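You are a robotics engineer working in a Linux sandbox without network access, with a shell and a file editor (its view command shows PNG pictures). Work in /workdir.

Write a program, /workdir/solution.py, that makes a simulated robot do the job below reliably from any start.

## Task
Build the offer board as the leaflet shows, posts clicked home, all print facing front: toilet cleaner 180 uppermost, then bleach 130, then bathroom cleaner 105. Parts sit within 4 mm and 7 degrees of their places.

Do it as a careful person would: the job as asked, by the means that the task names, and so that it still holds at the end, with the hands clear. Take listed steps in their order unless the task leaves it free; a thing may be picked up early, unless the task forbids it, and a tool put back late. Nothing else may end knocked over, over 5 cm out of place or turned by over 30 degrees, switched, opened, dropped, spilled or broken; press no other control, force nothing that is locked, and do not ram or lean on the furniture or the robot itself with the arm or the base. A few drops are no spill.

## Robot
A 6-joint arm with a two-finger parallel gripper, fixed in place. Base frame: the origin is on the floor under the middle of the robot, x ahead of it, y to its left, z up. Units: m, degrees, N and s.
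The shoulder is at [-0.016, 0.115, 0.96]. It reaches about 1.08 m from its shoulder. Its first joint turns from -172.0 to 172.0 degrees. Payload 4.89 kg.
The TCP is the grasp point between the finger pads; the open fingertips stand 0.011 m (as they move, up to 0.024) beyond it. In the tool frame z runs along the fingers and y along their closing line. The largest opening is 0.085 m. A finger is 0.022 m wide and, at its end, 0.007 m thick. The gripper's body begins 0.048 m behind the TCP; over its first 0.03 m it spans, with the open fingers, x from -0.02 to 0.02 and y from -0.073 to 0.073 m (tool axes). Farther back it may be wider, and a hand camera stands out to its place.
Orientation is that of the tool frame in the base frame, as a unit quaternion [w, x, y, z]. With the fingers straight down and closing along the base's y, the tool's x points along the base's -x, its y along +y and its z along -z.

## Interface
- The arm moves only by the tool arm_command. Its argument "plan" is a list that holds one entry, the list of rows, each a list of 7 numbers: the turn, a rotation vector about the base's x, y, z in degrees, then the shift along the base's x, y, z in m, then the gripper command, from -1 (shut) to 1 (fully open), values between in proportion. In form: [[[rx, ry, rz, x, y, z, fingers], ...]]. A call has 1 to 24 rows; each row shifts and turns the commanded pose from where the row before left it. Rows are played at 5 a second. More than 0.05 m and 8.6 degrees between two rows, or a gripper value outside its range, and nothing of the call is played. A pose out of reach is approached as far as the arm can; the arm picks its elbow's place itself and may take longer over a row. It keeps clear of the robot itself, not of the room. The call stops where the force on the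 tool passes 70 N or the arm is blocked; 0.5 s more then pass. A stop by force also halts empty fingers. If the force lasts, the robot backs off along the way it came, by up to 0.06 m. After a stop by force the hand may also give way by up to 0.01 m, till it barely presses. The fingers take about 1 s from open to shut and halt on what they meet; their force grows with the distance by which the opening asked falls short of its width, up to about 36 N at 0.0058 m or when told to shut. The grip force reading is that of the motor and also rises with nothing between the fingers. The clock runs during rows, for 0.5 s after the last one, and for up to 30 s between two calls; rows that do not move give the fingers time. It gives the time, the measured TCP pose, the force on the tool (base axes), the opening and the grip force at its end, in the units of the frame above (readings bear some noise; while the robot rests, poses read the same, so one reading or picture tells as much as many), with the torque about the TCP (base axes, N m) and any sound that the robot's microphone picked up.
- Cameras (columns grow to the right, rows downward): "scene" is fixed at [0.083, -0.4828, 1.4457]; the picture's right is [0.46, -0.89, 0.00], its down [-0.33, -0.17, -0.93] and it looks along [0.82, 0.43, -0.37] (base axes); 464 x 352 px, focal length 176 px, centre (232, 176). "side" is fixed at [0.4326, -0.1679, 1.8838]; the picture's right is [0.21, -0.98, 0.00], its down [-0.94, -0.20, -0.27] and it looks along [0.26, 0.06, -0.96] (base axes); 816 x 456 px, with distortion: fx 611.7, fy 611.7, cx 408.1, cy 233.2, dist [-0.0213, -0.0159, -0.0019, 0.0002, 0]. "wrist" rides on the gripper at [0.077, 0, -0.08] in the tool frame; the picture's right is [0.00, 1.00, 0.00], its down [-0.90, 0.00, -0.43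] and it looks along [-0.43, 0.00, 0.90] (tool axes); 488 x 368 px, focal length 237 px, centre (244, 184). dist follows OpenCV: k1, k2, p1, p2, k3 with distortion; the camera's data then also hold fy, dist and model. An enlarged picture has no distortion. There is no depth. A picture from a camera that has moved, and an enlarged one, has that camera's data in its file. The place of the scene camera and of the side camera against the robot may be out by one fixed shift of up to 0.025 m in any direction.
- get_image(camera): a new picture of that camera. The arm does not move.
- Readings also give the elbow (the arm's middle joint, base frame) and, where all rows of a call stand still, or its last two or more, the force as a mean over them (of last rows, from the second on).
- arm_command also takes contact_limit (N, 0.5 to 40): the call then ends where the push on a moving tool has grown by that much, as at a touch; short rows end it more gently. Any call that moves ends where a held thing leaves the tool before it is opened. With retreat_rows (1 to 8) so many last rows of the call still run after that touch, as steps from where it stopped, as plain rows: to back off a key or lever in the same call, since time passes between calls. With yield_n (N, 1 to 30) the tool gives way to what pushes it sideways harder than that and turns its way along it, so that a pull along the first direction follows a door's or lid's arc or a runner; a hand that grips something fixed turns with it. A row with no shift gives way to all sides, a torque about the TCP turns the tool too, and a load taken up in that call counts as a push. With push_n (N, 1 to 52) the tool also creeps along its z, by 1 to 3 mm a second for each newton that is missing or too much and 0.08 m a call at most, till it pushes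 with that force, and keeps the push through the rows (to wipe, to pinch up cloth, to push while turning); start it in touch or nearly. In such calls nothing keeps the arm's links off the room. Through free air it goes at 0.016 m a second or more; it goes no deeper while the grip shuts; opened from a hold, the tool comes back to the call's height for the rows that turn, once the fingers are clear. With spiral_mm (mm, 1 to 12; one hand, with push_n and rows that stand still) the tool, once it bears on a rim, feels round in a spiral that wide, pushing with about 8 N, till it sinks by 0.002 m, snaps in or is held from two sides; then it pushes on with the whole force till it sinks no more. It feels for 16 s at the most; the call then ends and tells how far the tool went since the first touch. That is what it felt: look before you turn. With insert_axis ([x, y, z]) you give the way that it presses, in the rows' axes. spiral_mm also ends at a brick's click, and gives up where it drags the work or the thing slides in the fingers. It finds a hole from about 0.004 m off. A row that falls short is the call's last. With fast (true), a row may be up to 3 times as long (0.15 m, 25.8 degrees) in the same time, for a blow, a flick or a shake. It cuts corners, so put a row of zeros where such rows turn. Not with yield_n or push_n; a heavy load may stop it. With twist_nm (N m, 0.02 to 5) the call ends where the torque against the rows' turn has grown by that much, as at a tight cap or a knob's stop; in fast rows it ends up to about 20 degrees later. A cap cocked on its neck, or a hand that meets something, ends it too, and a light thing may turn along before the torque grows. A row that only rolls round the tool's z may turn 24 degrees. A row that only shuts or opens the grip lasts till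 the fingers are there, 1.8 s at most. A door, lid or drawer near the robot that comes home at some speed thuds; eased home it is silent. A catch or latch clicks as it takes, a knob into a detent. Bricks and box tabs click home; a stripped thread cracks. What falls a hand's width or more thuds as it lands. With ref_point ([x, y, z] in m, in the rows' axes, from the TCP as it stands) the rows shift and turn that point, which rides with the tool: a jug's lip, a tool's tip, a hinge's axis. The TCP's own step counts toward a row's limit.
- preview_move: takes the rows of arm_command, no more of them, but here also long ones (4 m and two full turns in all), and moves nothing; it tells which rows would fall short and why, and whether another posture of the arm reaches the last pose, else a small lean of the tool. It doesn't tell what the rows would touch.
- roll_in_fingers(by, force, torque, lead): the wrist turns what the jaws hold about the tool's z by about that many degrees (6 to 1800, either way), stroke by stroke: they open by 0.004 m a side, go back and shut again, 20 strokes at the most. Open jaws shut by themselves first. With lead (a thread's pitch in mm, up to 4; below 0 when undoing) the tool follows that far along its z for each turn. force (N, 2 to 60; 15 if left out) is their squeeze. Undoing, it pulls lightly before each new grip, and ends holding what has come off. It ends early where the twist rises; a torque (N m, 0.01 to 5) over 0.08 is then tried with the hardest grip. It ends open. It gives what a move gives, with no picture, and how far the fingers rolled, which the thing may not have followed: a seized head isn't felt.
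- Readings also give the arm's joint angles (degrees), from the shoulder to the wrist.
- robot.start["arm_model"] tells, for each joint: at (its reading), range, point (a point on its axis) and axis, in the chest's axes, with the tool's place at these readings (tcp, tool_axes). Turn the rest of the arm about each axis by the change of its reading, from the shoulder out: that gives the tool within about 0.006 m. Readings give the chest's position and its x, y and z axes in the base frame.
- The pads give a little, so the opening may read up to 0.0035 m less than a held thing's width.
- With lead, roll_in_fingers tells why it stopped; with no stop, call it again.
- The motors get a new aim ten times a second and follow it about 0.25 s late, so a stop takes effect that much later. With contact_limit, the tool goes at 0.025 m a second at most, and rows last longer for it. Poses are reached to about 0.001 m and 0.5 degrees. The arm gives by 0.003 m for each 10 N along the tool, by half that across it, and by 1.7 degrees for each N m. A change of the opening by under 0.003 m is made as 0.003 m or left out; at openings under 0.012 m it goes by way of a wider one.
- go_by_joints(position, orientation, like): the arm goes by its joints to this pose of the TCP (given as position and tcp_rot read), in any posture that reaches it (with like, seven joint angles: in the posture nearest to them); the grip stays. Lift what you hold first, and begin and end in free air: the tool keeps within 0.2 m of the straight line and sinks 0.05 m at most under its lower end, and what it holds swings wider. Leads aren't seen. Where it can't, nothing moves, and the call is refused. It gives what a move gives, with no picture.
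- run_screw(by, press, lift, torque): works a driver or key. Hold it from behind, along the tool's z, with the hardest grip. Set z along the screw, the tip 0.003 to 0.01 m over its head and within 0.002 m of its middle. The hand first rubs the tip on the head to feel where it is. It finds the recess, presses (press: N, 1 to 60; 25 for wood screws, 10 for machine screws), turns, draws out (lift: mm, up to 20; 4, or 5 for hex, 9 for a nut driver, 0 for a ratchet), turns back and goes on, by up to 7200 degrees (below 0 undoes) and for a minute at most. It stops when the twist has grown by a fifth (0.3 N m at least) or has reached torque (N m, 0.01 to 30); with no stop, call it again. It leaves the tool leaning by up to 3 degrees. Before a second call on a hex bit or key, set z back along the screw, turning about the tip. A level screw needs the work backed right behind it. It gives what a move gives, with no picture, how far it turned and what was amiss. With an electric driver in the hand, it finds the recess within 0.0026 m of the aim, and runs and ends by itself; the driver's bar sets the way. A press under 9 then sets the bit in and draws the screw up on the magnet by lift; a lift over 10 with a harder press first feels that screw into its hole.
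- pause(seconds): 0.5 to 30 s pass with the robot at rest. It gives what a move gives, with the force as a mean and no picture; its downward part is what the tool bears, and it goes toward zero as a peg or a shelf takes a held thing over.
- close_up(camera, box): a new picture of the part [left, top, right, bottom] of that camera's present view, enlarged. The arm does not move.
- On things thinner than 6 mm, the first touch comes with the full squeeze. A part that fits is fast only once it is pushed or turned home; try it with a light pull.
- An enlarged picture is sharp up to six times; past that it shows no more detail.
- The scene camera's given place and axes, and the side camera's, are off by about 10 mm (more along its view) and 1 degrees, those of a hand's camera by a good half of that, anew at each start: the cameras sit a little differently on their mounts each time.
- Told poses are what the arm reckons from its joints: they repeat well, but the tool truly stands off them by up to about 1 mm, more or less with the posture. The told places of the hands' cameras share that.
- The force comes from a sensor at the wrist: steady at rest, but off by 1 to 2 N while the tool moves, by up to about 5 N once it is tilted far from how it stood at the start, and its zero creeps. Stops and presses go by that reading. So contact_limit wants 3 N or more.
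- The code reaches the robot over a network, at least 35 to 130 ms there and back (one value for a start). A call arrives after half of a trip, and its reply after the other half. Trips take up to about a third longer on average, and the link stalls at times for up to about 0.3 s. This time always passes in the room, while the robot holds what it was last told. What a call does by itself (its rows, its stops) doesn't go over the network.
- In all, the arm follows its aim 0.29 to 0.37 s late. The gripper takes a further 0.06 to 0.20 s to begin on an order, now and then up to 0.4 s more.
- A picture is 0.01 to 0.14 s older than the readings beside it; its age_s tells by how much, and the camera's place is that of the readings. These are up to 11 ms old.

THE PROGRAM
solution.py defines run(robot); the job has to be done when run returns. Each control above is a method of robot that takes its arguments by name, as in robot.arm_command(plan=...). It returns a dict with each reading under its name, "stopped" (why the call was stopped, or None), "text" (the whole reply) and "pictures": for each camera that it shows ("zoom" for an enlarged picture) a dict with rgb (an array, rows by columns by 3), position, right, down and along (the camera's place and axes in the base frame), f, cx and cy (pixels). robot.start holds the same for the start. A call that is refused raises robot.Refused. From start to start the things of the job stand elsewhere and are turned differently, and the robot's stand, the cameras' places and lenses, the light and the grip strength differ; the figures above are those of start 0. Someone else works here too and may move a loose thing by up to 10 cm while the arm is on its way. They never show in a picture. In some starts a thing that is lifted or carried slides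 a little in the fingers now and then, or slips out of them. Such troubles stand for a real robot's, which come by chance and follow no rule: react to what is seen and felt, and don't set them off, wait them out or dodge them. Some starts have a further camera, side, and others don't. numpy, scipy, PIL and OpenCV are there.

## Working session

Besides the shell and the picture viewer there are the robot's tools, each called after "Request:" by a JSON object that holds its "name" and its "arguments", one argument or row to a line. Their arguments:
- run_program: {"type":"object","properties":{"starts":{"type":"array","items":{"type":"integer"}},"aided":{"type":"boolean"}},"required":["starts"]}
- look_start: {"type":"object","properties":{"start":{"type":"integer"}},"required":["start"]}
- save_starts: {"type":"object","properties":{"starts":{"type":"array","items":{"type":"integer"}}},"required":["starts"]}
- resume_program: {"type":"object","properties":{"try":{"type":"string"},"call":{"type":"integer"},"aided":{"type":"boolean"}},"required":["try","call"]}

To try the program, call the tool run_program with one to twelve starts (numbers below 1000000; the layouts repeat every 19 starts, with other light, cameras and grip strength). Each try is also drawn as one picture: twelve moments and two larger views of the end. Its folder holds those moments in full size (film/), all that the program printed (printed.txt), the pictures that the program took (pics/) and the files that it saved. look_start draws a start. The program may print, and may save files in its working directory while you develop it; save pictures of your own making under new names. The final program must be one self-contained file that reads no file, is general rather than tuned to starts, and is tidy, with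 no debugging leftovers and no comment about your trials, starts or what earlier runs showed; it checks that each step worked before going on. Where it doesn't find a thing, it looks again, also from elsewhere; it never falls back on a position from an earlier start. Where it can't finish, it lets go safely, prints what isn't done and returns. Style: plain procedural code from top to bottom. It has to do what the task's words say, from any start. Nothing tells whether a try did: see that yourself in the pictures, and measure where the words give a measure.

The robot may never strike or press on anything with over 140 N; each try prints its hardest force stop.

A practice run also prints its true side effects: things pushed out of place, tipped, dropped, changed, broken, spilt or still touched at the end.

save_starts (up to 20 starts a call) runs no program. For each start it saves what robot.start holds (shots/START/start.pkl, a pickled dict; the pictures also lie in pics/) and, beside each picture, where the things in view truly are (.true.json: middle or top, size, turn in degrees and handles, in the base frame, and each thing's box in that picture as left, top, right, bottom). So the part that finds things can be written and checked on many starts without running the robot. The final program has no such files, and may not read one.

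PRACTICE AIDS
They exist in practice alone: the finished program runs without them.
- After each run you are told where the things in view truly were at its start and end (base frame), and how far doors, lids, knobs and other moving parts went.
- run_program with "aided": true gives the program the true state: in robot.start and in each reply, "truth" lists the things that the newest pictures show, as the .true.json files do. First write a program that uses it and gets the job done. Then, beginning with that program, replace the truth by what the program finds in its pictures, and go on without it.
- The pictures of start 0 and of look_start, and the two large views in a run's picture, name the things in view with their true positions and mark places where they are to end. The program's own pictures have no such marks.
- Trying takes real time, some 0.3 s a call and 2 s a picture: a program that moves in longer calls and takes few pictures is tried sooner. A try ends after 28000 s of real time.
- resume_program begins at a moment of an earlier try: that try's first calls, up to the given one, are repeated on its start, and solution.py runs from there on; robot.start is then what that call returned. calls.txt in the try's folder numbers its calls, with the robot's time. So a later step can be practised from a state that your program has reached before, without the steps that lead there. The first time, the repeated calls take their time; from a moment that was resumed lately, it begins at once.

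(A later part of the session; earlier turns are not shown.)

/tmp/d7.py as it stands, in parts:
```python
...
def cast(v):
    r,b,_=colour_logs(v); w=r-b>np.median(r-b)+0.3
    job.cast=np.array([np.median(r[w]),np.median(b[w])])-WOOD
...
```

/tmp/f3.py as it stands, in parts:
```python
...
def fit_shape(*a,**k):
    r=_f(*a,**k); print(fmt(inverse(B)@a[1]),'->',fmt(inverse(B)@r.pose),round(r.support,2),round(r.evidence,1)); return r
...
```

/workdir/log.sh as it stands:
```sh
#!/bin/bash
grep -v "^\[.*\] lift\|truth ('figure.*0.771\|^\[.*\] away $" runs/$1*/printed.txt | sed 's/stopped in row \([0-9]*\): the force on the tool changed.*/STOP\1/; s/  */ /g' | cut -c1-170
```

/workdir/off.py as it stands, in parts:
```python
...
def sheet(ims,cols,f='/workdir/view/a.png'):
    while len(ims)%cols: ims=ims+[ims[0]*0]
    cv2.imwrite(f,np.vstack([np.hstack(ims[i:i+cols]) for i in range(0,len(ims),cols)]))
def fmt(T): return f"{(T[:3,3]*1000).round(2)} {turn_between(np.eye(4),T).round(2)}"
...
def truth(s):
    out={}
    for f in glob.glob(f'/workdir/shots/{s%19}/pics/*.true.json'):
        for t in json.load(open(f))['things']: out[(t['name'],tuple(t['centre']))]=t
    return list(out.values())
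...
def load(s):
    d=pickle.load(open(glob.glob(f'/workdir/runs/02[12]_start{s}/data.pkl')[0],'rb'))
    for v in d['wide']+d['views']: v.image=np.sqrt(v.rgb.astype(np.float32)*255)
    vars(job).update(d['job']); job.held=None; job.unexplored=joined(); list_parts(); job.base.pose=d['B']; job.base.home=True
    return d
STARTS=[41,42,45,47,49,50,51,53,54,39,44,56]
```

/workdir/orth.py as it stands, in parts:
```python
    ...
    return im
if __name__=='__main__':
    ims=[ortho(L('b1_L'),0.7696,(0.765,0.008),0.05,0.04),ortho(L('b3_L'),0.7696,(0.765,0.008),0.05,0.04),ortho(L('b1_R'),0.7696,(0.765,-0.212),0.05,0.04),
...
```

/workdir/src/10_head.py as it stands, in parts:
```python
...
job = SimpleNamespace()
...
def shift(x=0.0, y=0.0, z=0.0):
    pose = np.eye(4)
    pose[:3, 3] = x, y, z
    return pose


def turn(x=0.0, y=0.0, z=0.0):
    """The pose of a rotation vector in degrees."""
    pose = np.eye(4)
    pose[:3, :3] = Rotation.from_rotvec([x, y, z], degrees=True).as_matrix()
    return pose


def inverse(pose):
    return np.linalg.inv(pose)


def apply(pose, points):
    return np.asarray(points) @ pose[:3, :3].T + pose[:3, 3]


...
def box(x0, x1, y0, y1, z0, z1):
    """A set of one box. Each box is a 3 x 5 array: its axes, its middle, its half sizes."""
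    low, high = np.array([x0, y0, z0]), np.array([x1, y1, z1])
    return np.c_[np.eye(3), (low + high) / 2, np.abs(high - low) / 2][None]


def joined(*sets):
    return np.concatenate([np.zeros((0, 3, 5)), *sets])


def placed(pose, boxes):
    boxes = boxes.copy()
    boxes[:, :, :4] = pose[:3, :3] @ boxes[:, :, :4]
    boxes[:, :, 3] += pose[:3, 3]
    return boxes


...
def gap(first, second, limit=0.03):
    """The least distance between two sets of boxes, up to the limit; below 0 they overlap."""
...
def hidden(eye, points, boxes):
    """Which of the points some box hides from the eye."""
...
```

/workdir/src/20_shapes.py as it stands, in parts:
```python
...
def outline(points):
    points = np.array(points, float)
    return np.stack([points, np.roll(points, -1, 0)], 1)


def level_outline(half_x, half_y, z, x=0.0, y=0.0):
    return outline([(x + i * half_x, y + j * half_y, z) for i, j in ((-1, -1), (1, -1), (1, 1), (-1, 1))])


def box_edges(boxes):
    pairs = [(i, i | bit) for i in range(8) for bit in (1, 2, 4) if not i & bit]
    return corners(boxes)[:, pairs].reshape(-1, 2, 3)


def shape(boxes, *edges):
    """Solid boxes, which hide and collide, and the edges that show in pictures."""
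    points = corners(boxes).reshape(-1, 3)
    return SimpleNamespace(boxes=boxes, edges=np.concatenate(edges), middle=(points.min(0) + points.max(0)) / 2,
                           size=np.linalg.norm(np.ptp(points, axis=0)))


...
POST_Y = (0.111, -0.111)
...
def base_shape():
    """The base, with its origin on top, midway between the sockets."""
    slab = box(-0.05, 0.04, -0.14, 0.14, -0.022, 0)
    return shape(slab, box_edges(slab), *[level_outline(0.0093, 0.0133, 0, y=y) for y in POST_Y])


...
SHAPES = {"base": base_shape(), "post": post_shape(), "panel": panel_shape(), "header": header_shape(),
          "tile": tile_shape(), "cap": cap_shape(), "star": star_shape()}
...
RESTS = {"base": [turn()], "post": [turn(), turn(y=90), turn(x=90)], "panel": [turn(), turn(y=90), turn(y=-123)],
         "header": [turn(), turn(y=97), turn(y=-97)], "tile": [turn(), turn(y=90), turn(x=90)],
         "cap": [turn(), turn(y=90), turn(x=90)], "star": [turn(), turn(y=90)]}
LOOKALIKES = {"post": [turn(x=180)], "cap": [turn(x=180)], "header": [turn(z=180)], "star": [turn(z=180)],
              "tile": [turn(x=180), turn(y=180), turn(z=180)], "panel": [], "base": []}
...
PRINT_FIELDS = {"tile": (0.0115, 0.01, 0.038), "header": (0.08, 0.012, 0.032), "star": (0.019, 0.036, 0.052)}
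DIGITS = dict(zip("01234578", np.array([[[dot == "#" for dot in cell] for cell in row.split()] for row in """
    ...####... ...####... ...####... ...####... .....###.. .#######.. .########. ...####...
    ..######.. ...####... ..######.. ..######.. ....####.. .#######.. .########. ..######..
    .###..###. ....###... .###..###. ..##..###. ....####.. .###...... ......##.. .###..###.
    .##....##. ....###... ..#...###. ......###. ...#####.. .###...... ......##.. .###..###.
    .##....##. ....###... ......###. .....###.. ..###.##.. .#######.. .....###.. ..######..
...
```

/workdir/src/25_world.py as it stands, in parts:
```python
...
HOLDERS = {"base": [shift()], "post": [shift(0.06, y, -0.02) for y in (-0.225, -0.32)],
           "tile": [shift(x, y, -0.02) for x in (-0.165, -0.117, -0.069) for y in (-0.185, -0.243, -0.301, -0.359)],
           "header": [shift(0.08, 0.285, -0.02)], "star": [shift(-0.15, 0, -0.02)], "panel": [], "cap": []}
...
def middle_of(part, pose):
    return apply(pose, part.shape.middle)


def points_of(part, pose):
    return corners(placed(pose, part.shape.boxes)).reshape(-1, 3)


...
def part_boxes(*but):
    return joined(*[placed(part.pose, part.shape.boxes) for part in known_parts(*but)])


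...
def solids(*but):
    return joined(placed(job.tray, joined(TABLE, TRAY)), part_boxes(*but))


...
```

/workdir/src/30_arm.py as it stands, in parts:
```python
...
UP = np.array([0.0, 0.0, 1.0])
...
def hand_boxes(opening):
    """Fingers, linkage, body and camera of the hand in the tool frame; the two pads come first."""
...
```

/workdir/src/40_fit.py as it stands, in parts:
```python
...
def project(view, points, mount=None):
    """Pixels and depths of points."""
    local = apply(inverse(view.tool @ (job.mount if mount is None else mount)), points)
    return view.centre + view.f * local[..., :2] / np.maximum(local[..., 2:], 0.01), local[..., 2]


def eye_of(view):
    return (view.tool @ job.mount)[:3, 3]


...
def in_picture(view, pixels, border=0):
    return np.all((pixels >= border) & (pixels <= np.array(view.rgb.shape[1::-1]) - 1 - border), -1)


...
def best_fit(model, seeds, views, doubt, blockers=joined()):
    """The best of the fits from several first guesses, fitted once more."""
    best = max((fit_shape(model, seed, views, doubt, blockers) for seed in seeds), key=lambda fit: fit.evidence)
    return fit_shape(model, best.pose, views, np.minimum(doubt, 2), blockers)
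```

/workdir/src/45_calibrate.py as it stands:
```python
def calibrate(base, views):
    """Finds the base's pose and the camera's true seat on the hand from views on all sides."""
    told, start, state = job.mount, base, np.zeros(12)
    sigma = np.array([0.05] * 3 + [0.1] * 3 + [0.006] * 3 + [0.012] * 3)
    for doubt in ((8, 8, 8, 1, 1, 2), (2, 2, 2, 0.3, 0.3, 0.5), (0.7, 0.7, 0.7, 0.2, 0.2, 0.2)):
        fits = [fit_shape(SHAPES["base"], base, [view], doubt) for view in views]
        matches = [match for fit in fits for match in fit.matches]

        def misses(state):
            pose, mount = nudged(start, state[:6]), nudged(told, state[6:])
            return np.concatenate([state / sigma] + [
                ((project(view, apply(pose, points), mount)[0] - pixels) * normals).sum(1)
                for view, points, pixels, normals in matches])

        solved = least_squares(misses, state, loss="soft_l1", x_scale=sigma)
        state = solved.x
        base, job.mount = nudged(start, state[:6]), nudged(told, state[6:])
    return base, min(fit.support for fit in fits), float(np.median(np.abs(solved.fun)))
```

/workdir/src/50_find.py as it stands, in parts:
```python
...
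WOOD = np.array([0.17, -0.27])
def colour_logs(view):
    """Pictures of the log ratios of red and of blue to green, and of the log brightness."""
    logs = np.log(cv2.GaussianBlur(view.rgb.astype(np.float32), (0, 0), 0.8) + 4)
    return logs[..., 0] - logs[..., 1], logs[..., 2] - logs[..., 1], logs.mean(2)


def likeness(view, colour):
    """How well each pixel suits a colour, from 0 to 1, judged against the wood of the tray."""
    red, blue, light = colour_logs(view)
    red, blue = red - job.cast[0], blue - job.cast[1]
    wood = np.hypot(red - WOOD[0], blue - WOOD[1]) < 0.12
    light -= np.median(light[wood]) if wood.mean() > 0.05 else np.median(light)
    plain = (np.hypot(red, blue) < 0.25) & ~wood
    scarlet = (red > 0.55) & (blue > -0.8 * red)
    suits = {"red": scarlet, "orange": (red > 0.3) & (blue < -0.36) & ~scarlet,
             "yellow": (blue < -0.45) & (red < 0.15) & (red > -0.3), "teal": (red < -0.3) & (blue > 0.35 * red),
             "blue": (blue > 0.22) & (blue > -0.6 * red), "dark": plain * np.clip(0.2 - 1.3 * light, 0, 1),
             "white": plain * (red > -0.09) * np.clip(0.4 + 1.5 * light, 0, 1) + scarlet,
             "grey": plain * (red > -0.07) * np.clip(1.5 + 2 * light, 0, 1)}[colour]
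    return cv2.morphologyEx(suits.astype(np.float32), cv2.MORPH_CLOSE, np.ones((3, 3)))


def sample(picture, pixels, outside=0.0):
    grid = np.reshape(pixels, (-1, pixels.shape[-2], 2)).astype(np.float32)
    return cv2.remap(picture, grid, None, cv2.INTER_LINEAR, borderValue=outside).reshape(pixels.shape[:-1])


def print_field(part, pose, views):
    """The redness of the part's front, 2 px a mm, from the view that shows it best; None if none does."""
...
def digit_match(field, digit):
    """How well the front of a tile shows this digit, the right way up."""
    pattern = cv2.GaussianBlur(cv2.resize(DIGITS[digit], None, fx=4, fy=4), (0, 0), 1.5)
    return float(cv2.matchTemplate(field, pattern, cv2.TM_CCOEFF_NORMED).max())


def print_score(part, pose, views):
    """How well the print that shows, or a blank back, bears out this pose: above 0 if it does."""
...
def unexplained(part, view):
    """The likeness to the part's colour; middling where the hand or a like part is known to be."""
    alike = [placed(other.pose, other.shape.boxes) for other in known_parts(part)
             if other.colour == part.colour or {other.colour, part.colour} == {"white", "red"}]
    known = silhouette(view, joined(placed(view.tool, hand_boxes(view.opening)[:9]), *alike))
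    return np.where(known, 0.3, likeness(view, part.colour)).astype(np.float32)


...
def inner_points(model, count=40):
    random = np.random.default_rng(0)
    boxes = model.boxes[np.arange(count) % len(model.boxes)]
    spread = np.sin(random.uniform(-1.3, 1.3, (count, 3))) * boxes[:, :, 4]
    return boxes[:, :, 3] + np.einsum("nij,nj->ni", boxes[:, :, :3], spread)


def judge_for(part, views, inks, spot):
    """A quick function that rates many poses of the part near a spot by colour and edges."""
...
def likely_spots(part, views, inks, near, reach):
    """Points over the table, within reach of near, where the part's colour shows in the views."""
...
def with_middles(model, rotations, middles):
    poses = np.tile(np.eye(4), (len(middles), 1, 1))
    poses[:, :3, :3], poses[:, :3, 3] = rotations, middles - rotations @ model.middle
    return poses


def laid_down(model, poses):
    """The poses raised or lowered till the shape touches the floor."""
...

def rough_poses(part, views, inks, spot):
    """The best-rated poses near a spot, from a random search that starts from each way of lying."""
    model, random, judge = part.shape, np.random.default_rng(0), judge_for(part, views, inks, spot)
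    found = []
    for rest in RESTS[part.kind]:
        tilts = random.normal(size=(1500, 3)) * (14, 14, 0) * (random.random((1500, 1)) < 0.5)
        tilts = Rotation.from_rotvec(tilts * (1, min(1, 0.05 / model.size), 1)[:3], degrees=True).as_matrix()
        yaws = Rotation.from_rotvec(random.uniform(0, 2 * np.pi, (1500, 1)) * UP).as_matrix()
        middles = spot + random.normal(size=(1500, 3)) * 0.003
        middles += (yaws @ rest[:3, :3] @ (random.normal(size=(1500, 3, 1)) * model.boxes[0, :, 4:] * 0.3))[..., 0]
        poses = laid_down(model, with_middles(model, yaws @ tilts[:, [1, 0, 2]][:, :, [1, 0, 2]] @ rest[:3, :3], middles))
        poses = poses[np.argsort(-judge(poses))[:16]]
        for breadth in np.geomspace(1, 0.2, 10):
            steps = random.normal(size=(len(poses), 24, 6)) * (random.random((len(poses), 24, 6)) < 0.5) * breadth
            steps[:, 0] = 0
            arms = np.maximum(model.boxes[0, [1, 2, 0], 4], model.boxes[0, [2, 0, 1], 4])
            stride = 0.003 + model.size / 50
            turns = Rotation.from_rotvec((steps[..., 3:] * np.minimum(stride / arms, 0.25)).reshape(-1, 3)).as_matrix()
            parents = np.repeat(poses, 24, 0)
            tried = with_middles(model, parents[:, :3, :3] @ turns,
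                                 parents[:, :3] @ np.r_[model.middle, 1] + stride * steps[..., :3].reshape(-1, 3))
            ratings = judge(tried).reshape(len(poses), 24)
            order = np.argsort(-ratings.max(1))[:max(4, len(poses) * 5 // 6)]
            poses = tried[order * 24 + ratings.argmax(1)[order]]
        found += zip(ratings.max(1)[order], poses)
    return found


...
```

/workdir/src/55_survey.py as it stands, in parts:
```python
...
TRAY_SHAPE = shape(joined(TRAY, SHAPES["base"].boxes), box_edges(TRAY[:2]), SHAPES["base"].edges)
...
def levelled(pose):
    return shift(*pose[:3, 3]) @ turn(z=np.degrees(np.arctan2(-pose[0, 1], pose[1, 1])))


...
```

```bash
cd /workdir && python3 - <<'E'
import re
s=open('src/20_shapes.py').read()
s=s.replace('''    slab = box(-0.05, 0.04, -0.14, 0.14, -0.022, 0)
    return shape(slab, box_edges(slab), *[level_outline(0.0093, 0.0133, 0, y=y) for y in POST_Y])''','''    slab = box(-0.05, 0.04, -0.14, 0.14, -0.0195, 0)
    stripe = outline([(-0.0502, 0.1355 * i, z) for i, z in ((-1, -0.0037), (1, -0.0037), (1, -0.0167), (-1, -0.0167))])
    return shape(slab, box_edges(slab), stripe, *[level_outline(0.0093, 0.0133, 0, y=y) for y in POST_Y])''')
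open('src/20_shapes.py','w').write(s)
s=open('src/45_calibrate.py').read()
s=s.replace("told, start, state = job.mount, base, np.zeros(12)","told, start, state = job.told_mount, levelled(base), np.zeros(12)")
s=s.replace("sigma = np.array([0.05] * 3 + [0.1] * 3 +","sigma = np.array([0.05] * 3 + [0.0001, 0.0001, 0.1] +")
open('src/45_calibrate.py','w').write(s)
E
cat > /tmp/g3.py <<'E'
exec(open('/workdir/off.py').read())
for s in STARTS:
    d=load(s); st=[t for t in truth(s) if 'star' in t['name']][0]['centre']
    job.mount=job.told_mount
    B=best_fit(job.base.shape,[job.tray],d['views'][:6],(6,6,6,0.5,0.5,1)).pose
    B,su,mi=calibrate(B,d['views'])
    print(s,fmt(inverse(shift(st[0]+0.15,st[1],0.771))@B),fmt(inverse(job.told_mount)@job.mount),round(su,2),round(mi,2))
    d['B']=B; d['job']['mount']=job.mount
    f=fit_shape(TRAY_SHAPE,B,d['wide'],(3,3,1,0.1,0.1,0.5)); d['job']['tray']=levelled(f.pose)
    for v in d['wide']+d['views']: del v.image
    pickle.dump(d,open(glob.glob(f'/workdir/runs/02[12]_start{s}/data.pkl')[0],'wb'))
E
python3 /tmp/g3.py
```

```text
41 [ 0.11 -0.09  0.73] [0.   0.   0.01] [ 1.38  3.89 -4.32] [ 0.43 -0.62 -0.2 ] 0.62 0.19
42 [0.41 0.38 0.74] [0.   0.   0.06] [-1.3   5.73 -1.92] [ 0.2  -0.45 -0.86] 0.68 0.24
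45 [0.04 0.35 0.24] [-0.    0.    0.06] [ 4.25 -2.79 -9.52] [0.02 0.04 0.02] 0.64 0.26
47 [0.32 0.23 0.41] [0.   0.   0.02] [-0.71 -1.61  1.3 ] [0.19 0.49 0.21] 0.67 0.21
49 [-0.04  0.08  0.37] [0. 0. 0.] [-6.17 -1.09 11.34] [ 0.13 -0.16  0.56] 0.59 0.26
50 [-0.32  0.04  0.27] [0.01 0.   0.03] [-2.46 -0.33 -4.99] [-0.    0.19 -0.27] 0.65 0.3
51 [ 1.13 -0.01  0.19] [-0.    0.    0.01] [2.59 3.74 5.09] [-0.15  0.46  0.2 ] 0.6 0.34
53 [0.2  0.32 0.3 ] [-0.    0.    0.03] [-0.37  5.33 -0.98] [-0.09  0.09  0.08] 0.66 0.24
54 [-0.26  0.93  0.49] [-0.    0.    0.04] [-0.19 -0.16 -2.5 ] [-0.59 -0.09  0.37] 0.67 0.28
39 [0.49 0.3  0.46] [0.   0.   0.02] [ 0.4   2.7  -1.05] [ 0.1  -0.34 -0.15] 0.66 0.2
44 [ 0.9  -0.8  -0.09] [ 0.    0.   -0.08] [-2.42  1.01  3.88] [-0.37  0.15 -0.29] 0.67 0.28
56 [ 0.06  0.23 -0.27] [0.   0.   0.03] [ 2.93 -1.37  3.44] [ 0.25 -0.17 -0.04] 0.69 0.26
```

```bash
cd /workdir && for r in 012 013 014 015 016; do grep -c . runs/${r}*/printed.txt; done; grep -h -A22 "===== post" runs/01[2-6]*/printed.txt | sed 's/stopped in row \([0-9]*\): the force on the tool changed.*/STOP\1/; s/  */ /g' | cut -c1-190 | tail -26; ./log.sh 020 | tail -50
```

```text
46
140
41
118
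97
[47] press -0.3 [-0.5 -0.2 18.8] 
[48] press -1.1 [-0.7 -1.1 21.2] heard: snap
[50] left 0.76 21.3 [-0.1 0.1 -0.4][-0. 0.2 0.1]
[50] ===== post
[50] move 0.0833 [-1. 0. -0.1] [ 5. -0. -57.1] [ -1.5 0. 206.6]
[52] before grip 0.72 16.8 [ 0.5 -0.3 0. ][-0.1 -0. -0.8]
[53] at grip [ 0.9 0.3 -0.4][ 0. -0.1 0.1]
[54] gripped 0.0241 35.7 [-0.1 -0.2 0.8]
[58] in hand 0.717 14.4 [-0.9 -0. 0. ][ 0. 0.3 -0. ] 0.719 14.5 [-0.9 -0. -0.1][ 0. 0.4 -0. ]
[58] parent 0.809 7.15 [0.2 0.1 0. ][-0. -0. 0.1]
[59] settle [ 1.1 -1.1 0.2] [-0. -0.3 -0.2]
[60] settle [0.4 0. 0. ] [-0. -0.3 -0.2]
[61] down [ 0.4 -0.5 1.5][0. 0.2 0.2] [ 0.6 -0.7 1.8] STOP6
[62] press 0 [ 0.2 -0.5 5.1] 
[63] seated [ 0.5 -0.4 1.5][0. 0.2 0.2]
[68] touch 2.01
[69] press 0 [-0. -0.6 4. ] 
[70] press -0.1 [-0.1 -0.6 7.6] 
[71] press -0.1 [-0.2 -0.7 11.6] 
[72] press -0.2 [-0.3 -0.7 15.2] 
[73] press -0.2 [-0.2 -0.4 18.6] 
[74] press -0.3 [-0.2 -0.1 22.4] 
[75] press -0.3 [-0.3 -0.2 26. ] 
[76] press -1.3 [-0.8 1.3 28.7] heard: snap
[78] left 0.74 20.5 [-0.3 0.1 -0.9][-0. 0.3 0.5]
[78] ===== orange
[296] ===== header
[296] move 0.1 [-0. 1. -0.] [ 0. -0. -57.3] [ 0. -34. 43.9]
[300] before grip 0.576 11.6 [ 0.3 0.8 -0.3][ 0.3 -0. -0.1]
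[301] at grip [-0.2 0.5 0.5][ 0.2 -0.1 0.2]
[302] gripped 0.004 31.6 [-0.8 -0.7 0.1]
[307] in hand 0.675 14 [-0.2 -0.1 -0.8][-0.4 0.3 -0.1] 0.673 14 [-0.3 -0.1 -1.1][-0.3 0.3 -0.2]
[307] parent 0.774 6.26 [ 0.3 -0.3 -0. ][ 0. 0. -0.]
[308] settle [ 0. -0.4 0.1] [ 0.2 -0. -0.2]
[309] down [-0. 0.3 -0.8][-0. 0. 0.2] [ 0.8 -0. 2. ] STOP15
[310] press -0.1 [0.4 0. 5.1] 
[311] seated [ 0.1 0.4 -0.8][-0. 0. 0.2]
[314] left 0.661 14.6 [0.1 0.2 0. ][ 0.1 -0.3 0.1]
[314] ===== cap
[314] move 0.84 [-1. -0. -0.] [ 0. -0. -57.3] [ 0. 0. 33.1]
[316] before grip 0.537 5.76 [-0.6 -0.2 -0.5][-0. 0. 0.1]
[317] at grip [ 0.1 0.1 -0.4][-0.2 -0.1 0.1]
[318] gripped 0.032 35.9 [-0. -0.8 -0.1]
[322] in hand 0.595 10.1 [ 0.9 -0.2 -2.5][ 0. 0. -0.2] 0.613 10.6 [ 1.1 -0.2 -2.7][-0. 0. -0.2]
[322] parent 0.668 7.72 [0.4 0.3 0.2][-0. 0. 0.]
[323] settle [-0.3 0.1 -0.3] [-0.4 0.1 -0.2]
[324] down [ 0.5 -0.3 -2.6][ 0.3 -0.2 0.2] [-0.2 -0.4 3.4] 
[325] seated [ 0.5 -0.2 -2.6][ 0.4 -0.1 0.2]
[326] press 0 [-0.2 0.1 2.8] 
[327] press -0.1 [-0.4 0.3 5.2] 
[328] press -0.1 [-0.7 0.5 9.1] 
[329] press -0.1 [-1.1 0.8 12.8] 
[330] press -0.1 [-1.4 1. 16.6] 
[331] press -0.1 [-1.8 1.3 20.4] 
[335] left 0.763 16.6 [-0.2 -0.2 -2.1][0.1 0.2 0.3]
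[335] ===== star
[335] move 0 [-0. 1. -0.] [ 0. -0. -57.3] [ 0. 0. 70.9]
[338] before grip 0.685 31.9 [-0.5 0.9 -0.5][-0.1 0.4 -0.2]
[339] at grip [-0.7 -0.5 0.2][ 0.4 -0. 0.2]
[340] gripped 0.004 31.7 [ 1.2 -0.6 -0.8]
[343] in hand 0.546 16.3 [-0.5 -0.8 -0.7][ 0.1 0.7 -0.4] 0.549 16.6 [-0.5 -0.9 -1.1][ 0.2 0.7 -0.5]
[343] parent 0.617 11.2 [-0.1 0.2 0. ][ 0. -0.1 0.3]
[344] settle [0.8 0. 0.1] [ 0.1 -0. -0.2]
[345] settle [-0.4 -0.3 -0.2] [ 0.1 -0. -0.2]
[346] down [ 0.2 0.2 -0.4][-0.1 0. 0.2] [-0.4 0.1 1.3] STOP6
[347] press -0.1 [-0.3 0. 4.2] 
[348] seated [ 0.3 0.3 -0.4][-0.1 0. 0.2]
[349] press -0.1 [-0. 0. 3.] 
[350] press -0.3 [-0.1 0. 6.8] 
[351] press -0.4 [ 0. 0.8 10.3] 
[352] press -0.6 [-0.5 0.6 14.1] 
[353] press -0.7 [-0.2 1.4 17.7] 
[357] left 0.597 26.3 [-0.4 0.1 -1.1][ 0.4 -1.7 0.4]
{'arm_command': 146.9, '#arm_command': 52, 'all': 311, 'close_up': 3.7, '#close_up': 9}
```

```bash
cd /workdir && python3 - <<'E'
s=open('src/50_find.py').read()
a=s.index('def rough_poses'); 
s=s[:a]+'''def resting(part, pose):
    """The pose set exactly flat on the floor, if it is nearly so."""
    axes = np.r_[pose[:3, :3].T, -pose[:3, :3].T]
    tilt = np.cross(axes[axes[:, 2].argmax()], UP)
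    level = with_middles(part.shape, (turn(*np.degrees(tilt)) @ pose)[None, :3, :3], middle_of(part, pose)[None])
    flat = laid_down(part.shape, level)[0]
    return flat if np.abs(points_of(part, flat) - points_of(part, pose))[:, 2].max() < 0.002 else pose


def scattered(model, rest, spot, random, count=1500):
    """Random poses of a shape that lies on one side near a spot; half of them are tilted."""
    tilts = random.normal(size=(count, 3)) * (min(14, 0.7 / model.size), 14, 0) * (random.random((count, 1)) < 0.5)
    yaws = Rotation.from_rotvec(random.uniform(0, 2 * np.pi, (count, 1)) * UP)
    rotations = (yaws * Rotation.from_rotvec(tilts, degrees=True)).as_matrix() @ rest[:3, :3]
    off_middle = np.einsum("nij,nj->ni", rotations, random.normal(size=(count, 3)) * model.boxes[0, :, 4] * 0.3)
    return laid_down(model, with_middles(model, rotations, spot + off_middle + random.normal(size=(count, 3)) * 0.003))


def rough_poses(part, views, inks, spot):
    """The best-rated poses near a spot, from a random search that starts from each way of lying."""
    model, random, judge = part.shape, np.random.default_rng(0), judge_for(part, views, inks, spot)
    stride = 0.003 + model.size / 50
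    swivel = np.minimum(stride / np.maximum(model.boxes[0, [1, 2, 0], 4], model.boxes[0, [2, 0, 1], 4]), 0.25)
    found = []
    for rest in RESTS[part.kind]:
        poses = scattered(model, rest, spot, random)
        poses = poses[np.argsort(-judge(poses))[:16]]
        for breadth in np.geomspace(1, 0.2, 10):
            steps = random.normal(size=(len(poses) * 24, 6)) * (random.random((len(poses) * 24, 6)) < 0.5) * breadth
            steps[::24] = 0
            parents = np.repeat(poses, 24, 0)
            tried = with_middles(model, parents[:, :3, :3] @ Rotation.from_rotvec(steps[:, 3:] * swivel).as_matrix(),
                                 parents[:, :3] @ np.r_[model.middle, 1] + stride * steps[:, :3])
            ratings = judge(tried).reshape(len(poses), 24)
            order = np.argsort(-ratings.max(1))[:max(4, len(poses) * 5 // 6)]
            poses = tried[order * 24 + ratings.argmax(1)[order]]
        found += zip(ratings.max(1)[order], poses)
    return found


def shown_points(part, pose, view):
    """The pixels of points inside the part that nothing else hides."""
    points = apply(pose, inner_points(part.shape, 120))
    pixels = project(view, points)[0]
    screens = joined(part_boxes(part), placed(view.tool, hand_boxes(view.opening)[:-2]))
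    return pixels[in_picture(view, pixels) & ~hidden(eye_of(view), points, screens)]


def rated_fit(part, pose, views, inks, doubt):
    """A fit of the part, with the share of it that shows its colour, and a score for both."""
    fit = fit_shape(part.shape, pose, views, doubt, solids(part))
    shares = np.concatenate([sample(ink, shown_points(part, fit.pose, view)) for view, ink in zip(views, inks)])
    fit.share = float(shares.mean()) if len(shares) > 10 else 0.0
    fit.score = fit.evidence * fit.share
    fit.good = fit.support > 0.36 and fit.share > 0.45 and gap(placed(fit.pose, part.shape.boxes), part_boxes(part, part.parent)) > -0.004
    return fit


def guesses(part, views, inks, near, reach):
    """A few different poses that the part may have within reach of a point."""
    rough = []
    for spot in likely_spots(part, views, inks, near, reach):
        shown = [k for k, view in enumerate(views) if in_picture(view, project(view, spot)[0], 8)]
        if len(shown) > 1:
            rough += rough_poses(part, [views[k] for k in shown], [inks[k] for k in shown], spot)
    poses = []
    for _, pose in sorted(rough, key=lambda found: -found[0]):
        apart = [np.linalg.norm(points_of(part, pose)[:, None] - points_of(part, other), axis=2) for other in poses]
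        if len(poses) < 6 and all(lengths.min(1).max() > 0.005 for lengths in apart):
            poses.append(pose)
    return poses


def free_holders(part):
    """The seats in the tray's holders for this kind of part that no other part takes up."""
    seats = [job.tray @ seat for seat in HOLDERS[part.kind]]
    return [seat for seat in seats if gap(placed(seat, part.shape.boxes), part_boxes(part)) > 0.001]


def right_way_round(part, fit, views, inks):
    """Of the poses with the same outline, the one that the print or the finer edges bear out."""
    centre = shift(*part.shape.middle)
    poses = [fit.pose] + [fit.pose @ centre @ flip @ inverse(centre) for flip in LOOKALIKES[part.kind]]
    if part.kind in PRINT_FIELDS:
        fit.pose = max(poses, key=lambda pose: print_score(part, pose, views))
        return fit
    return max((rated_fit(part, pose, views, inks, (1, 1, 1, 1, 1, 1)) for pose in poses), key=lambda fit: fit.score)


def shows_other_digit(part, pose, views):
    field = print_field(part, pose, views) if part.digit else None
    return field is not None and max(digit_match(field, d) for d in DIGITS) > max(digit_match(field, part.digit), 0.55)


def find(part, views, near, reach, expected=()):
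    """The pose of the part within reach of a point, or None. Expected poses are tried first."""
    views = [view for view in views if view.sees(near, reach)] if False else views
    inks = [unexplained(part, view) for view in views]
    fits = []
    for pose in expected:
        if not shows_other_digit(part, pose, views):
            fits.append(rated_fit(part, pose, views, inks, (2, 2, 1, 1, 2, 2)))
            if fits[-1].good and fits[-1].support > 0.5:
                break
    else:
        fits += [rated_fit(part, pose, views, inks, (2, 2, 2, 4, 4, 4)) for pose in guesses(part, views, inks, near, reach)]
    job.fits = fits
    for fit in sorted((fit for fit in fits if fit.good), key=lambda fit: -fit.score):
        pose = right_way_round(part, fit, views, inks).pose
        if not shows_other_digit(part, pose, views):
            job.fit = fit
            return resting(part, pose)
    return None


'''
s=s.replace('''    grid = np.reshape(pixels, (-1, pixels.shape[-2], 2)).astype(np.float32)''','''    if not pixels.size:
        return np.zeros(pixels.shape[:-1])
    grid = np.reshape(pixels, (-1, pixels.shape[-2], 2)).astype(np.float32)''')
s=s.replace('''    views = [view for view in views if view.sees(near, reach)] if False else views
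''','')
s=s.replace('''"yellow": (blue < -0.45) & (red < 0.15) & (red > -0.3),''','''"yellow": (blue < -0.45) & (red < 0.15) & (red > -0.3) | scarlet,''')
open('src/50_find.py','w').write(s)
E
cat > /tmp/g4.py <<'E'
exec(open('/workdir/off.py').read())
def err(part,pose,s):
    if part.kind=='post': return fmt(inverse(job.tray)@pose)
    key={'panel':part.colour,'cap':'cap','header':'header','star':'star','tile':{'0':'zero','1':'one','3':'three','5':'five','8':'eight'}.get(part.digit)}[part.kind]
    c=middle_of(part,pose); t=min([t for t in truth(s) if key in t['name']],key=lambda t:np.linalg.norm(c-t['centre']))
    d=(c-t['centre'])*1000; ti=np.degrees(np.arccos(pose[2,2])); yaw=(np.degrees(np.arctan2(pose[1,1],pose[0,1]))-180-t['yaw']+180)%360-180
    if part.kind=='cap': yaw=(yaw+90)%180-90
    bad=np.abs(d).max()>2.2 or abs(ti-t['tilt'])>4 or abs(yaw)>4
    return f"{'BAD ' if bad else ''}d={d.round(1)} tilt {ti:.0f}/{t['tilt']} yaw {yaw:.0f}"
if __name__=='__main__':
  for s in map(int,sys.argv[1:]):
    d=load(s); views=d['wide']; B=d['B']
    order=sorted(job.parts[1:],key=lambda p:['post','star','tile','panel','header','cap'].index(p.kind))
    for p in order:
        t=time.time(); pose=find(p,views,B[:3,3],1,free_holders(p))
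        if pose is None: print(s,p.name,'BAD none',[(round(f.support,2),round(f.share,2)) for f in job.fits]); continue
        p.pose=pose; f=job.fit
        print(s,p.kind,p.digit or p.colour,err(p,pose,s),f"su {f.support:.2f} sh {f.share:.2f}",[round(g.score) for g in job.fits],round(time.time()-t,1))
E
python3 /tmp/g4.py 41 53
```

```text
41 post grey [ 168.52 -261.92  -11.48] [-85.65  47.73  48.27] su 0.42 sh 0.84 [9, 9, 13, 12, 9, 10, 0, 0] 2.7
41 post grey [  4.89 537.21  46.38] [ 21.19 109.74  31.87] su 0.40 sh 0.84 [10, 9, 5, -2, -4, -1, -6, 2] 1.8
41 star red d=[ 0.3  0.3 -0.5] tilt 0/0 yaw -0 su 0.61 sh 0.83 [35] 0.1
41 tile 1 d=[ 0.4 -0.3 -0. ] tilt 0/0 yaw 0 su 0.82 sh 0.46 [8, 12] 0.3
41 tile 0 d=[ 0.5 -0.2 -0. ] tilt 0/0 yaw 0 su 0.73 sh 0.53 [13] 0.2
41 tile 5 BAD d=[291.  748.9 -17.1] tilt 52/0 yaw -8 su 0.40 sh 0.58 [5, 0, 0, 0, 2, 0, -1] 1.5
41 figure 1 for the bleach BAD none [(0.67, 0.39), (0.63, 0.3), (0.28, 0.63), (0.24, 0.71), (0.29, 0.73), (0.09, 0.71), (0.08, 0.68), (0.07, 0.72)]
41 tile 3 d=[ 0.3 -0.5  0.2] tilt 0/0 yaw 0 su 0.77 sh 0.46 [8] 0.2
41 figure 0 for the bleach BAD none [(0.64, 0.39), (0.58, 0.39), (0.28, 0.63), (0.24, 0.71), (0.29, 0.73), (0.09, 0.71), (0.08, 0.68), (0.07, 0.72)]
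41 figure 1 for the toilet cleaner BAD none [(0.67, 0.39), (0.63, 0.3), (0.28, 0.63), (0.24, 0.71), (0.29, 0.73), (0.09, 0.71), (0.08, 0.68), (0.07, 0.72)]
41 figure 8 for the toilet cleaner BAD none [(0.75, 0.37), (0.28, 0.63), (0.24, 0.71), (0.29, 0.73), (0.09, 0.71), (0.08, 0.68), (0.07, 0.72)]
41 figure 0 for the toilet cleaner BAD none [(0.64, 0.39), (0.58, 0.39), (0.28, 0.63), (0.24, 0.71), (0.29, 0.73), (0.09, 0.71), (0.08, 0.68), (0.07, 0.72)]
41 panel orange d=[ 0.3  0.5 -0. ] tilt 0/0 yaw 0 su 0.61 sh 0.96 [35, 36, 35, 35, 3, 6] 1.6
41 panel blue d=[ 0.4 -0.2 -0. ] tilt 0/0 yaw 0 su 0.65 sh 0.91 [54, 54, 53, 53, 54, 16] 1.8
41 panel teal d=[ 0.3  0.2 -0. ] tilt nan/0 yaw -0 su 0.59 sh 0.73 [39, 39, 40, 17, 16, 39] 1.9
41 header yellow d=[0.6 0.2 0. ] tilt 0/0 yaw -0 su 0.57 sh 0.75 [23] 0.1
41 cap dark d=[ 0.4 -0.5  0.3] tilt 17/20 yaw -0 su 0.75 sh 0.95 [10, 11, 20, 4, 13, 8] 1.0
41 cap dark BAD d=[-3.1  1.9 -1.9] tilt 87/0 yaw -0 su 0.57 sh 0.50 [13, 8, 7, 0, -1, 4] 0.9
53 post grey [ 193.19 -317.04   -8.95] [-88.69  42.99  49.88] su 0.43 sh 0.86 [10, 10, 12, 12, 12, 12, 10, 6] 1.8
53 right post BAD none [(0.65, 0.28), (0.58, 0.41), (0.3, 0.95), (0.35, 0.95), (0.32, 0.89), (0.31, 0.91), (0.28, 0.95), (0.33, 0.89)]
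53 star red d=[ 0.2  0.7 -1.1] tilt 0/0 yaw -0 su 0.55 sh 0.83 [29] 0.1
53 tile 1 d=[ 0.2  0.5 -0.6] tilt 1/0 yaw -0 su 0.62 sh 0.49 [8] 0.1
53 tile 0 d=[ 0.6  0.5 -0.6] tilt 0/0 yaw 0 su 0.67 sh 0.51 [10] 0.2
53 tile 5 d=[ 0.5 -0.  -0.8] tilt 0/0 yaw -0 su 0.57 sh 0.46 [4] 0.2
53 figure 1 for the bleach BAD none [(0.74, 0.44), (0.61, 0.31), (0.57, 0.01), (0.56, 0.18), (0.49, 0.29), (0.54, 0.01), (0.47, 0.29), (0.5, 0.21)]
53 tile 3 d=[ 0.8  0.1 -0.8] tilt 0/0 yaw 1 su 0.70 sh 0.47 [6] 0.2
53 figure 0 for the bleach BAD none [(0.56, 0.37), (0.56, 0.36), (0.57, 0.01), (0.56, 0.18), (0.49, 0.29), (0.54, 0.01), (0.47, 0.29), (0.5, 0.21)]
53 figure 1 for the toilet cleaner BAD none [(0.74, 0.44), (0.61, 0.31), (0.57, 0.01), (0.56, 0.18), (0.49, 0.29), (0.54, 0.01), (0.47, 0.29), (0.5, 0.21)]
53 tile 8 d=[ 0.2  0.3 -0.6] tilt 1/0 yaw 0 su 0.62 sh 0.47 [5] 0.1
53 figure 0 for the toilet cleaner BAD none [(0.56, 0.37), (0.56, 0.36), (0.57, 0.01), (0.56, 0.18), (0.49, 0.29), (0.54, 0.01), (0.47, 0.29), (0.5, 0.21)]
53 panel orange d=[ 0.3  0.4 -0.4] tilt 0/0 yaw 0 su 0.58 sh 0.94 [43, 43, 44, 44, 22, 3] 1.7
53 panel blue d=[ 0.3  0.6 -0.4] tilt 0/0 yaw -0 su 0.59 sh 0.91 [45, 43, 43, 41, 44, 43] 1.7
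53 toilet cleaner panel BAD none [(0.48, 0.0), (0.58, 0.38), (0.48, 0.43), (0.59, 0.4), (0.58, 0.48), (0.59, 0.0)]
53 header yellow BAD d=[ 5.9  0.4 19.2] tilt 53/97 yaw 180 su 0.38 sh 0.80 [-3, 8, -4, -9, 1, 0, 2] 1.9
53 cap dark d=[ 0.2  0.2 -0.4] tilt 0/0 yaw 0 su 0.76 sh 0.90 [17, 12, 11, 24, 8, 3] 1.3
53 cap dark BAD d=[0.2 0.6 1.7] tilt 27/0 yaw 2 su 0.48 sh 0.82 [12, 11, 2, 3, 3, 2] 1.1/tmp/g4.py:6: RuntimeWarning: invalid value encountered in arccos
  d=(c-t['centre'])*1000; ti=np.degrees(np.arccos(pose[2,2])); yaw=(np.degrees(np.arctan2(pose[1,1],pose[0,1]))-180-t['yaw']+180)%360-180
```

```bash
cd /workdir && cat > /tmp/g5.py <<'E'
exec(open('/workdir/off.py').read())
ims=[]
for s,k,c in ((41,6,'white'),(53,5,'grey'),(53,1,'teal'),(53,0,'yellow')):
    d=load(s); v=d['wide'][k]
    ims+= [v.rgb[:,:,::-1], np.repeat((likeness(v,c)*255).astype(np.uint8)[...,None],3,2)]
sheet([cv2.resize(i,None,fx=0.9,fy=0.9) for i in ims],4)
E
python3 /tmp/g5.py
```

```text
(no output)
```

View /workdir/view/a.png

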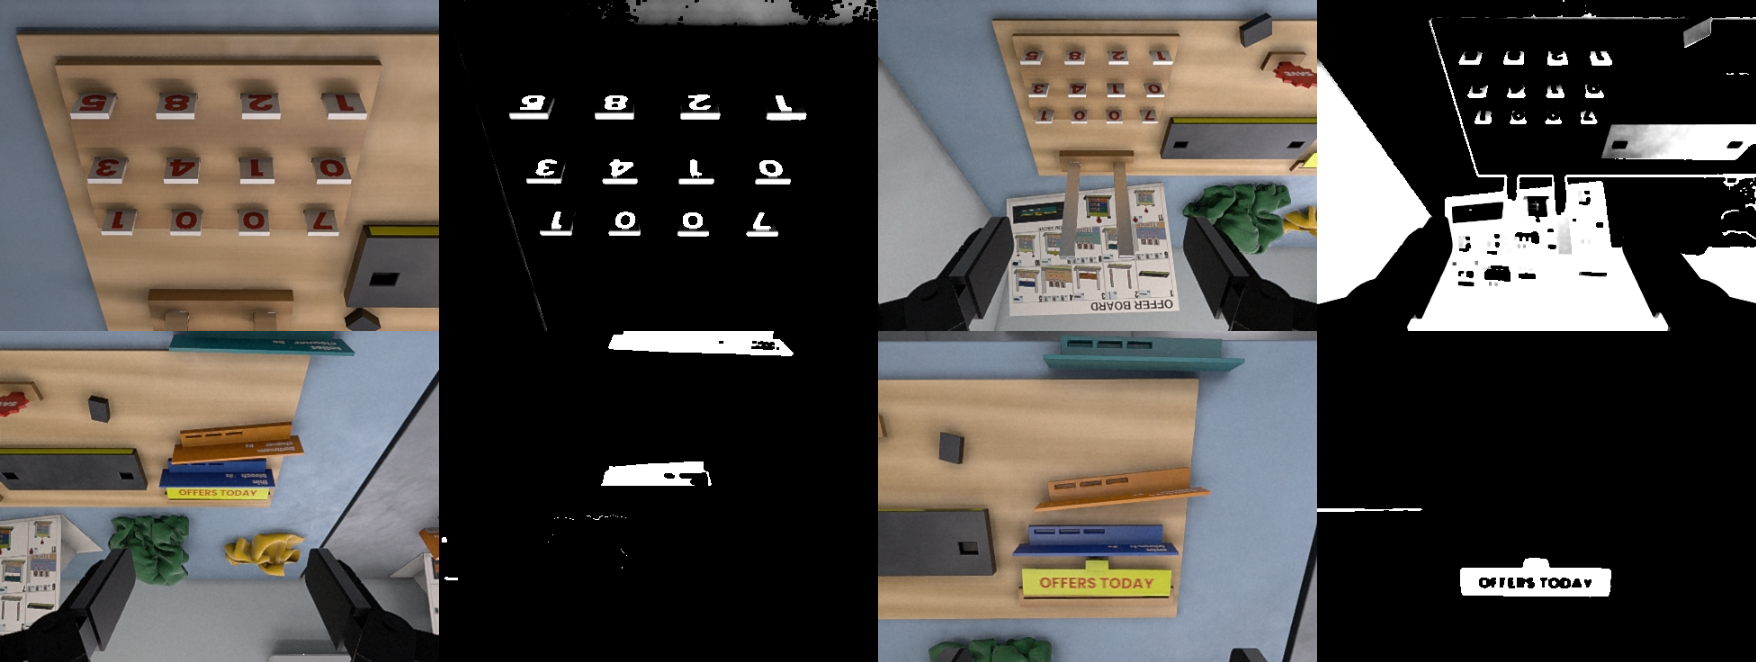

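```bash
cd /workdir && cat > /tmp/g6.py <<'E'
exec(open('/workdir/off.py').read())
def pose_of(t,kind):
    P=shift(*t['centre'])@turn(z=t['yaw']+90)@shift(*-SHAPES[kind].middle); return P
import collections
acc=collections.defaultdict(list)
for s in STARTS:
    d=load(s)
    for v in d['wide']:
        r,b,l=colour_logs(v); r=r-job.cast[0]; b=b-job.cast[1]
        wood=np.hypot(r-WOOD[0],b-WOOD[1])<0.12; l=l-np.median(l[wood])
        def add(name,pts):
            px=project(v,pts)[0]; px=px[in_picture(v,px,2)]
            if len(px): acc[name].append(np.c_[sample(r,px),sample(b,px),sample(l,px)])
        for h in HOLDERS['tile']:
            if -(eye_of(v)-(job.tray@h)[:3,3])[0]>0.15: add('tilefront',apply(job.tray@h,[[-0.002,0.011,0.02],[-0.002,-0.011,0.03]]))
            add('racktop',apply(job.tray@h,[[-0.012,0.025,0.007]]))
        for h in HOLDERS['post']:
            add('post',apply(job.tray@h,[[-0.008,0,z] for z in (0.04,0.08,0.12,0.16,0.2)]))
        add('wood',apply(job.tray,[[x,y,-0.022] for x in (-0.19,-0.1) for y in (-0.13,-0.07,0.07)]))
        add('table',apply(job.tray,[[x,y,-0.031] for x in (-0.19,-0.1,0,0.1) for y in (-0.45,0.5)]))
        for t in truth(s):
            for c in ('teal','blue','orange'):
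                if c in t['name'] and t['tilt']==0:
                    P=pose_of(t,'panel'); add(c+'plate',apply(P,[[0,y,0.04] for y in (-0.08,-0.05,-0.02)]))
            if 'header' in t['name'] and t['tilt']>0: add('headertext',np.array(t['centre'])+[[0.004,y,0] for y in np.linspace(-0.07,0.07,60)])
for k,a in acc.items():
    a=np.concatenate(a); print(k,len(a),*[np.percentile(a[:,i],[3,20,50,80,97]).round(2) for i in range(3)])
E
python3 /tmp/g6.py
```

```text
wood 322 [0.02 0.16 0.17 0.17 0.18] [-0.3  -0.28 -0.26 -0.25  0.01] [-0.5  -0.02  0.07  0.12  0.22]
table 247 [-0.14 -0.12 -0.11 -0.09 -0.07] [0.05 0.08 0.09 0.11 0.12] [-0.2  -0.1  -0.02  0.19  0.39]
orangeplate 111 [0.33 0.38 0.45 0.56 0.62] [-2.05 -1.92 -1.16 -0.66 -0.46] [-1.36 -1.22 -0.83 -0.11  0.  ]
blueplate 128 [-0.64 -0.55 -0.45 -0.27 -0.1 ] [0.36 0.49 0.66 0.74 0.81] [-1.3  -1.18 -1.04 -0.83 -0.46]
tealplate 79 [-1.72 -1.47 -0.62 -0.48 -0.41] [-0.01  0.01  0.04  0.08  0.1 ] [-1.8  -1.32 -0.64 -0.26 -0.19]
racktop 633 [0.18 0.19 0.2  0.22 0.28] [-0.45 -0.34 -0.29 -0.26 -0.24] [-0.58 -0.14 -0.03  0.06  0.13]
tilefront 540 [0.08 0.1  0.12 0.16 0.21] [-0.2  -0.16 -0.13 -0.11 -0.09] [-0.53 -0.4  -0.3  -0.2  -0.09]
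post 419 [-0.04  0.05  0.17  0.19  0.23] [-0.37 -0.31 -0.25 -0.06  0.02] [-0.49 -0.3  -0.24 -0.2  -0.16]
headertext 224 [0.03 0.09 0.15 0.29 0.4 ] [-1.01 -0.92 -0.74 -0.61 -0.57] [-0.31 -0.19 -0.05  0.04  0.15]
```

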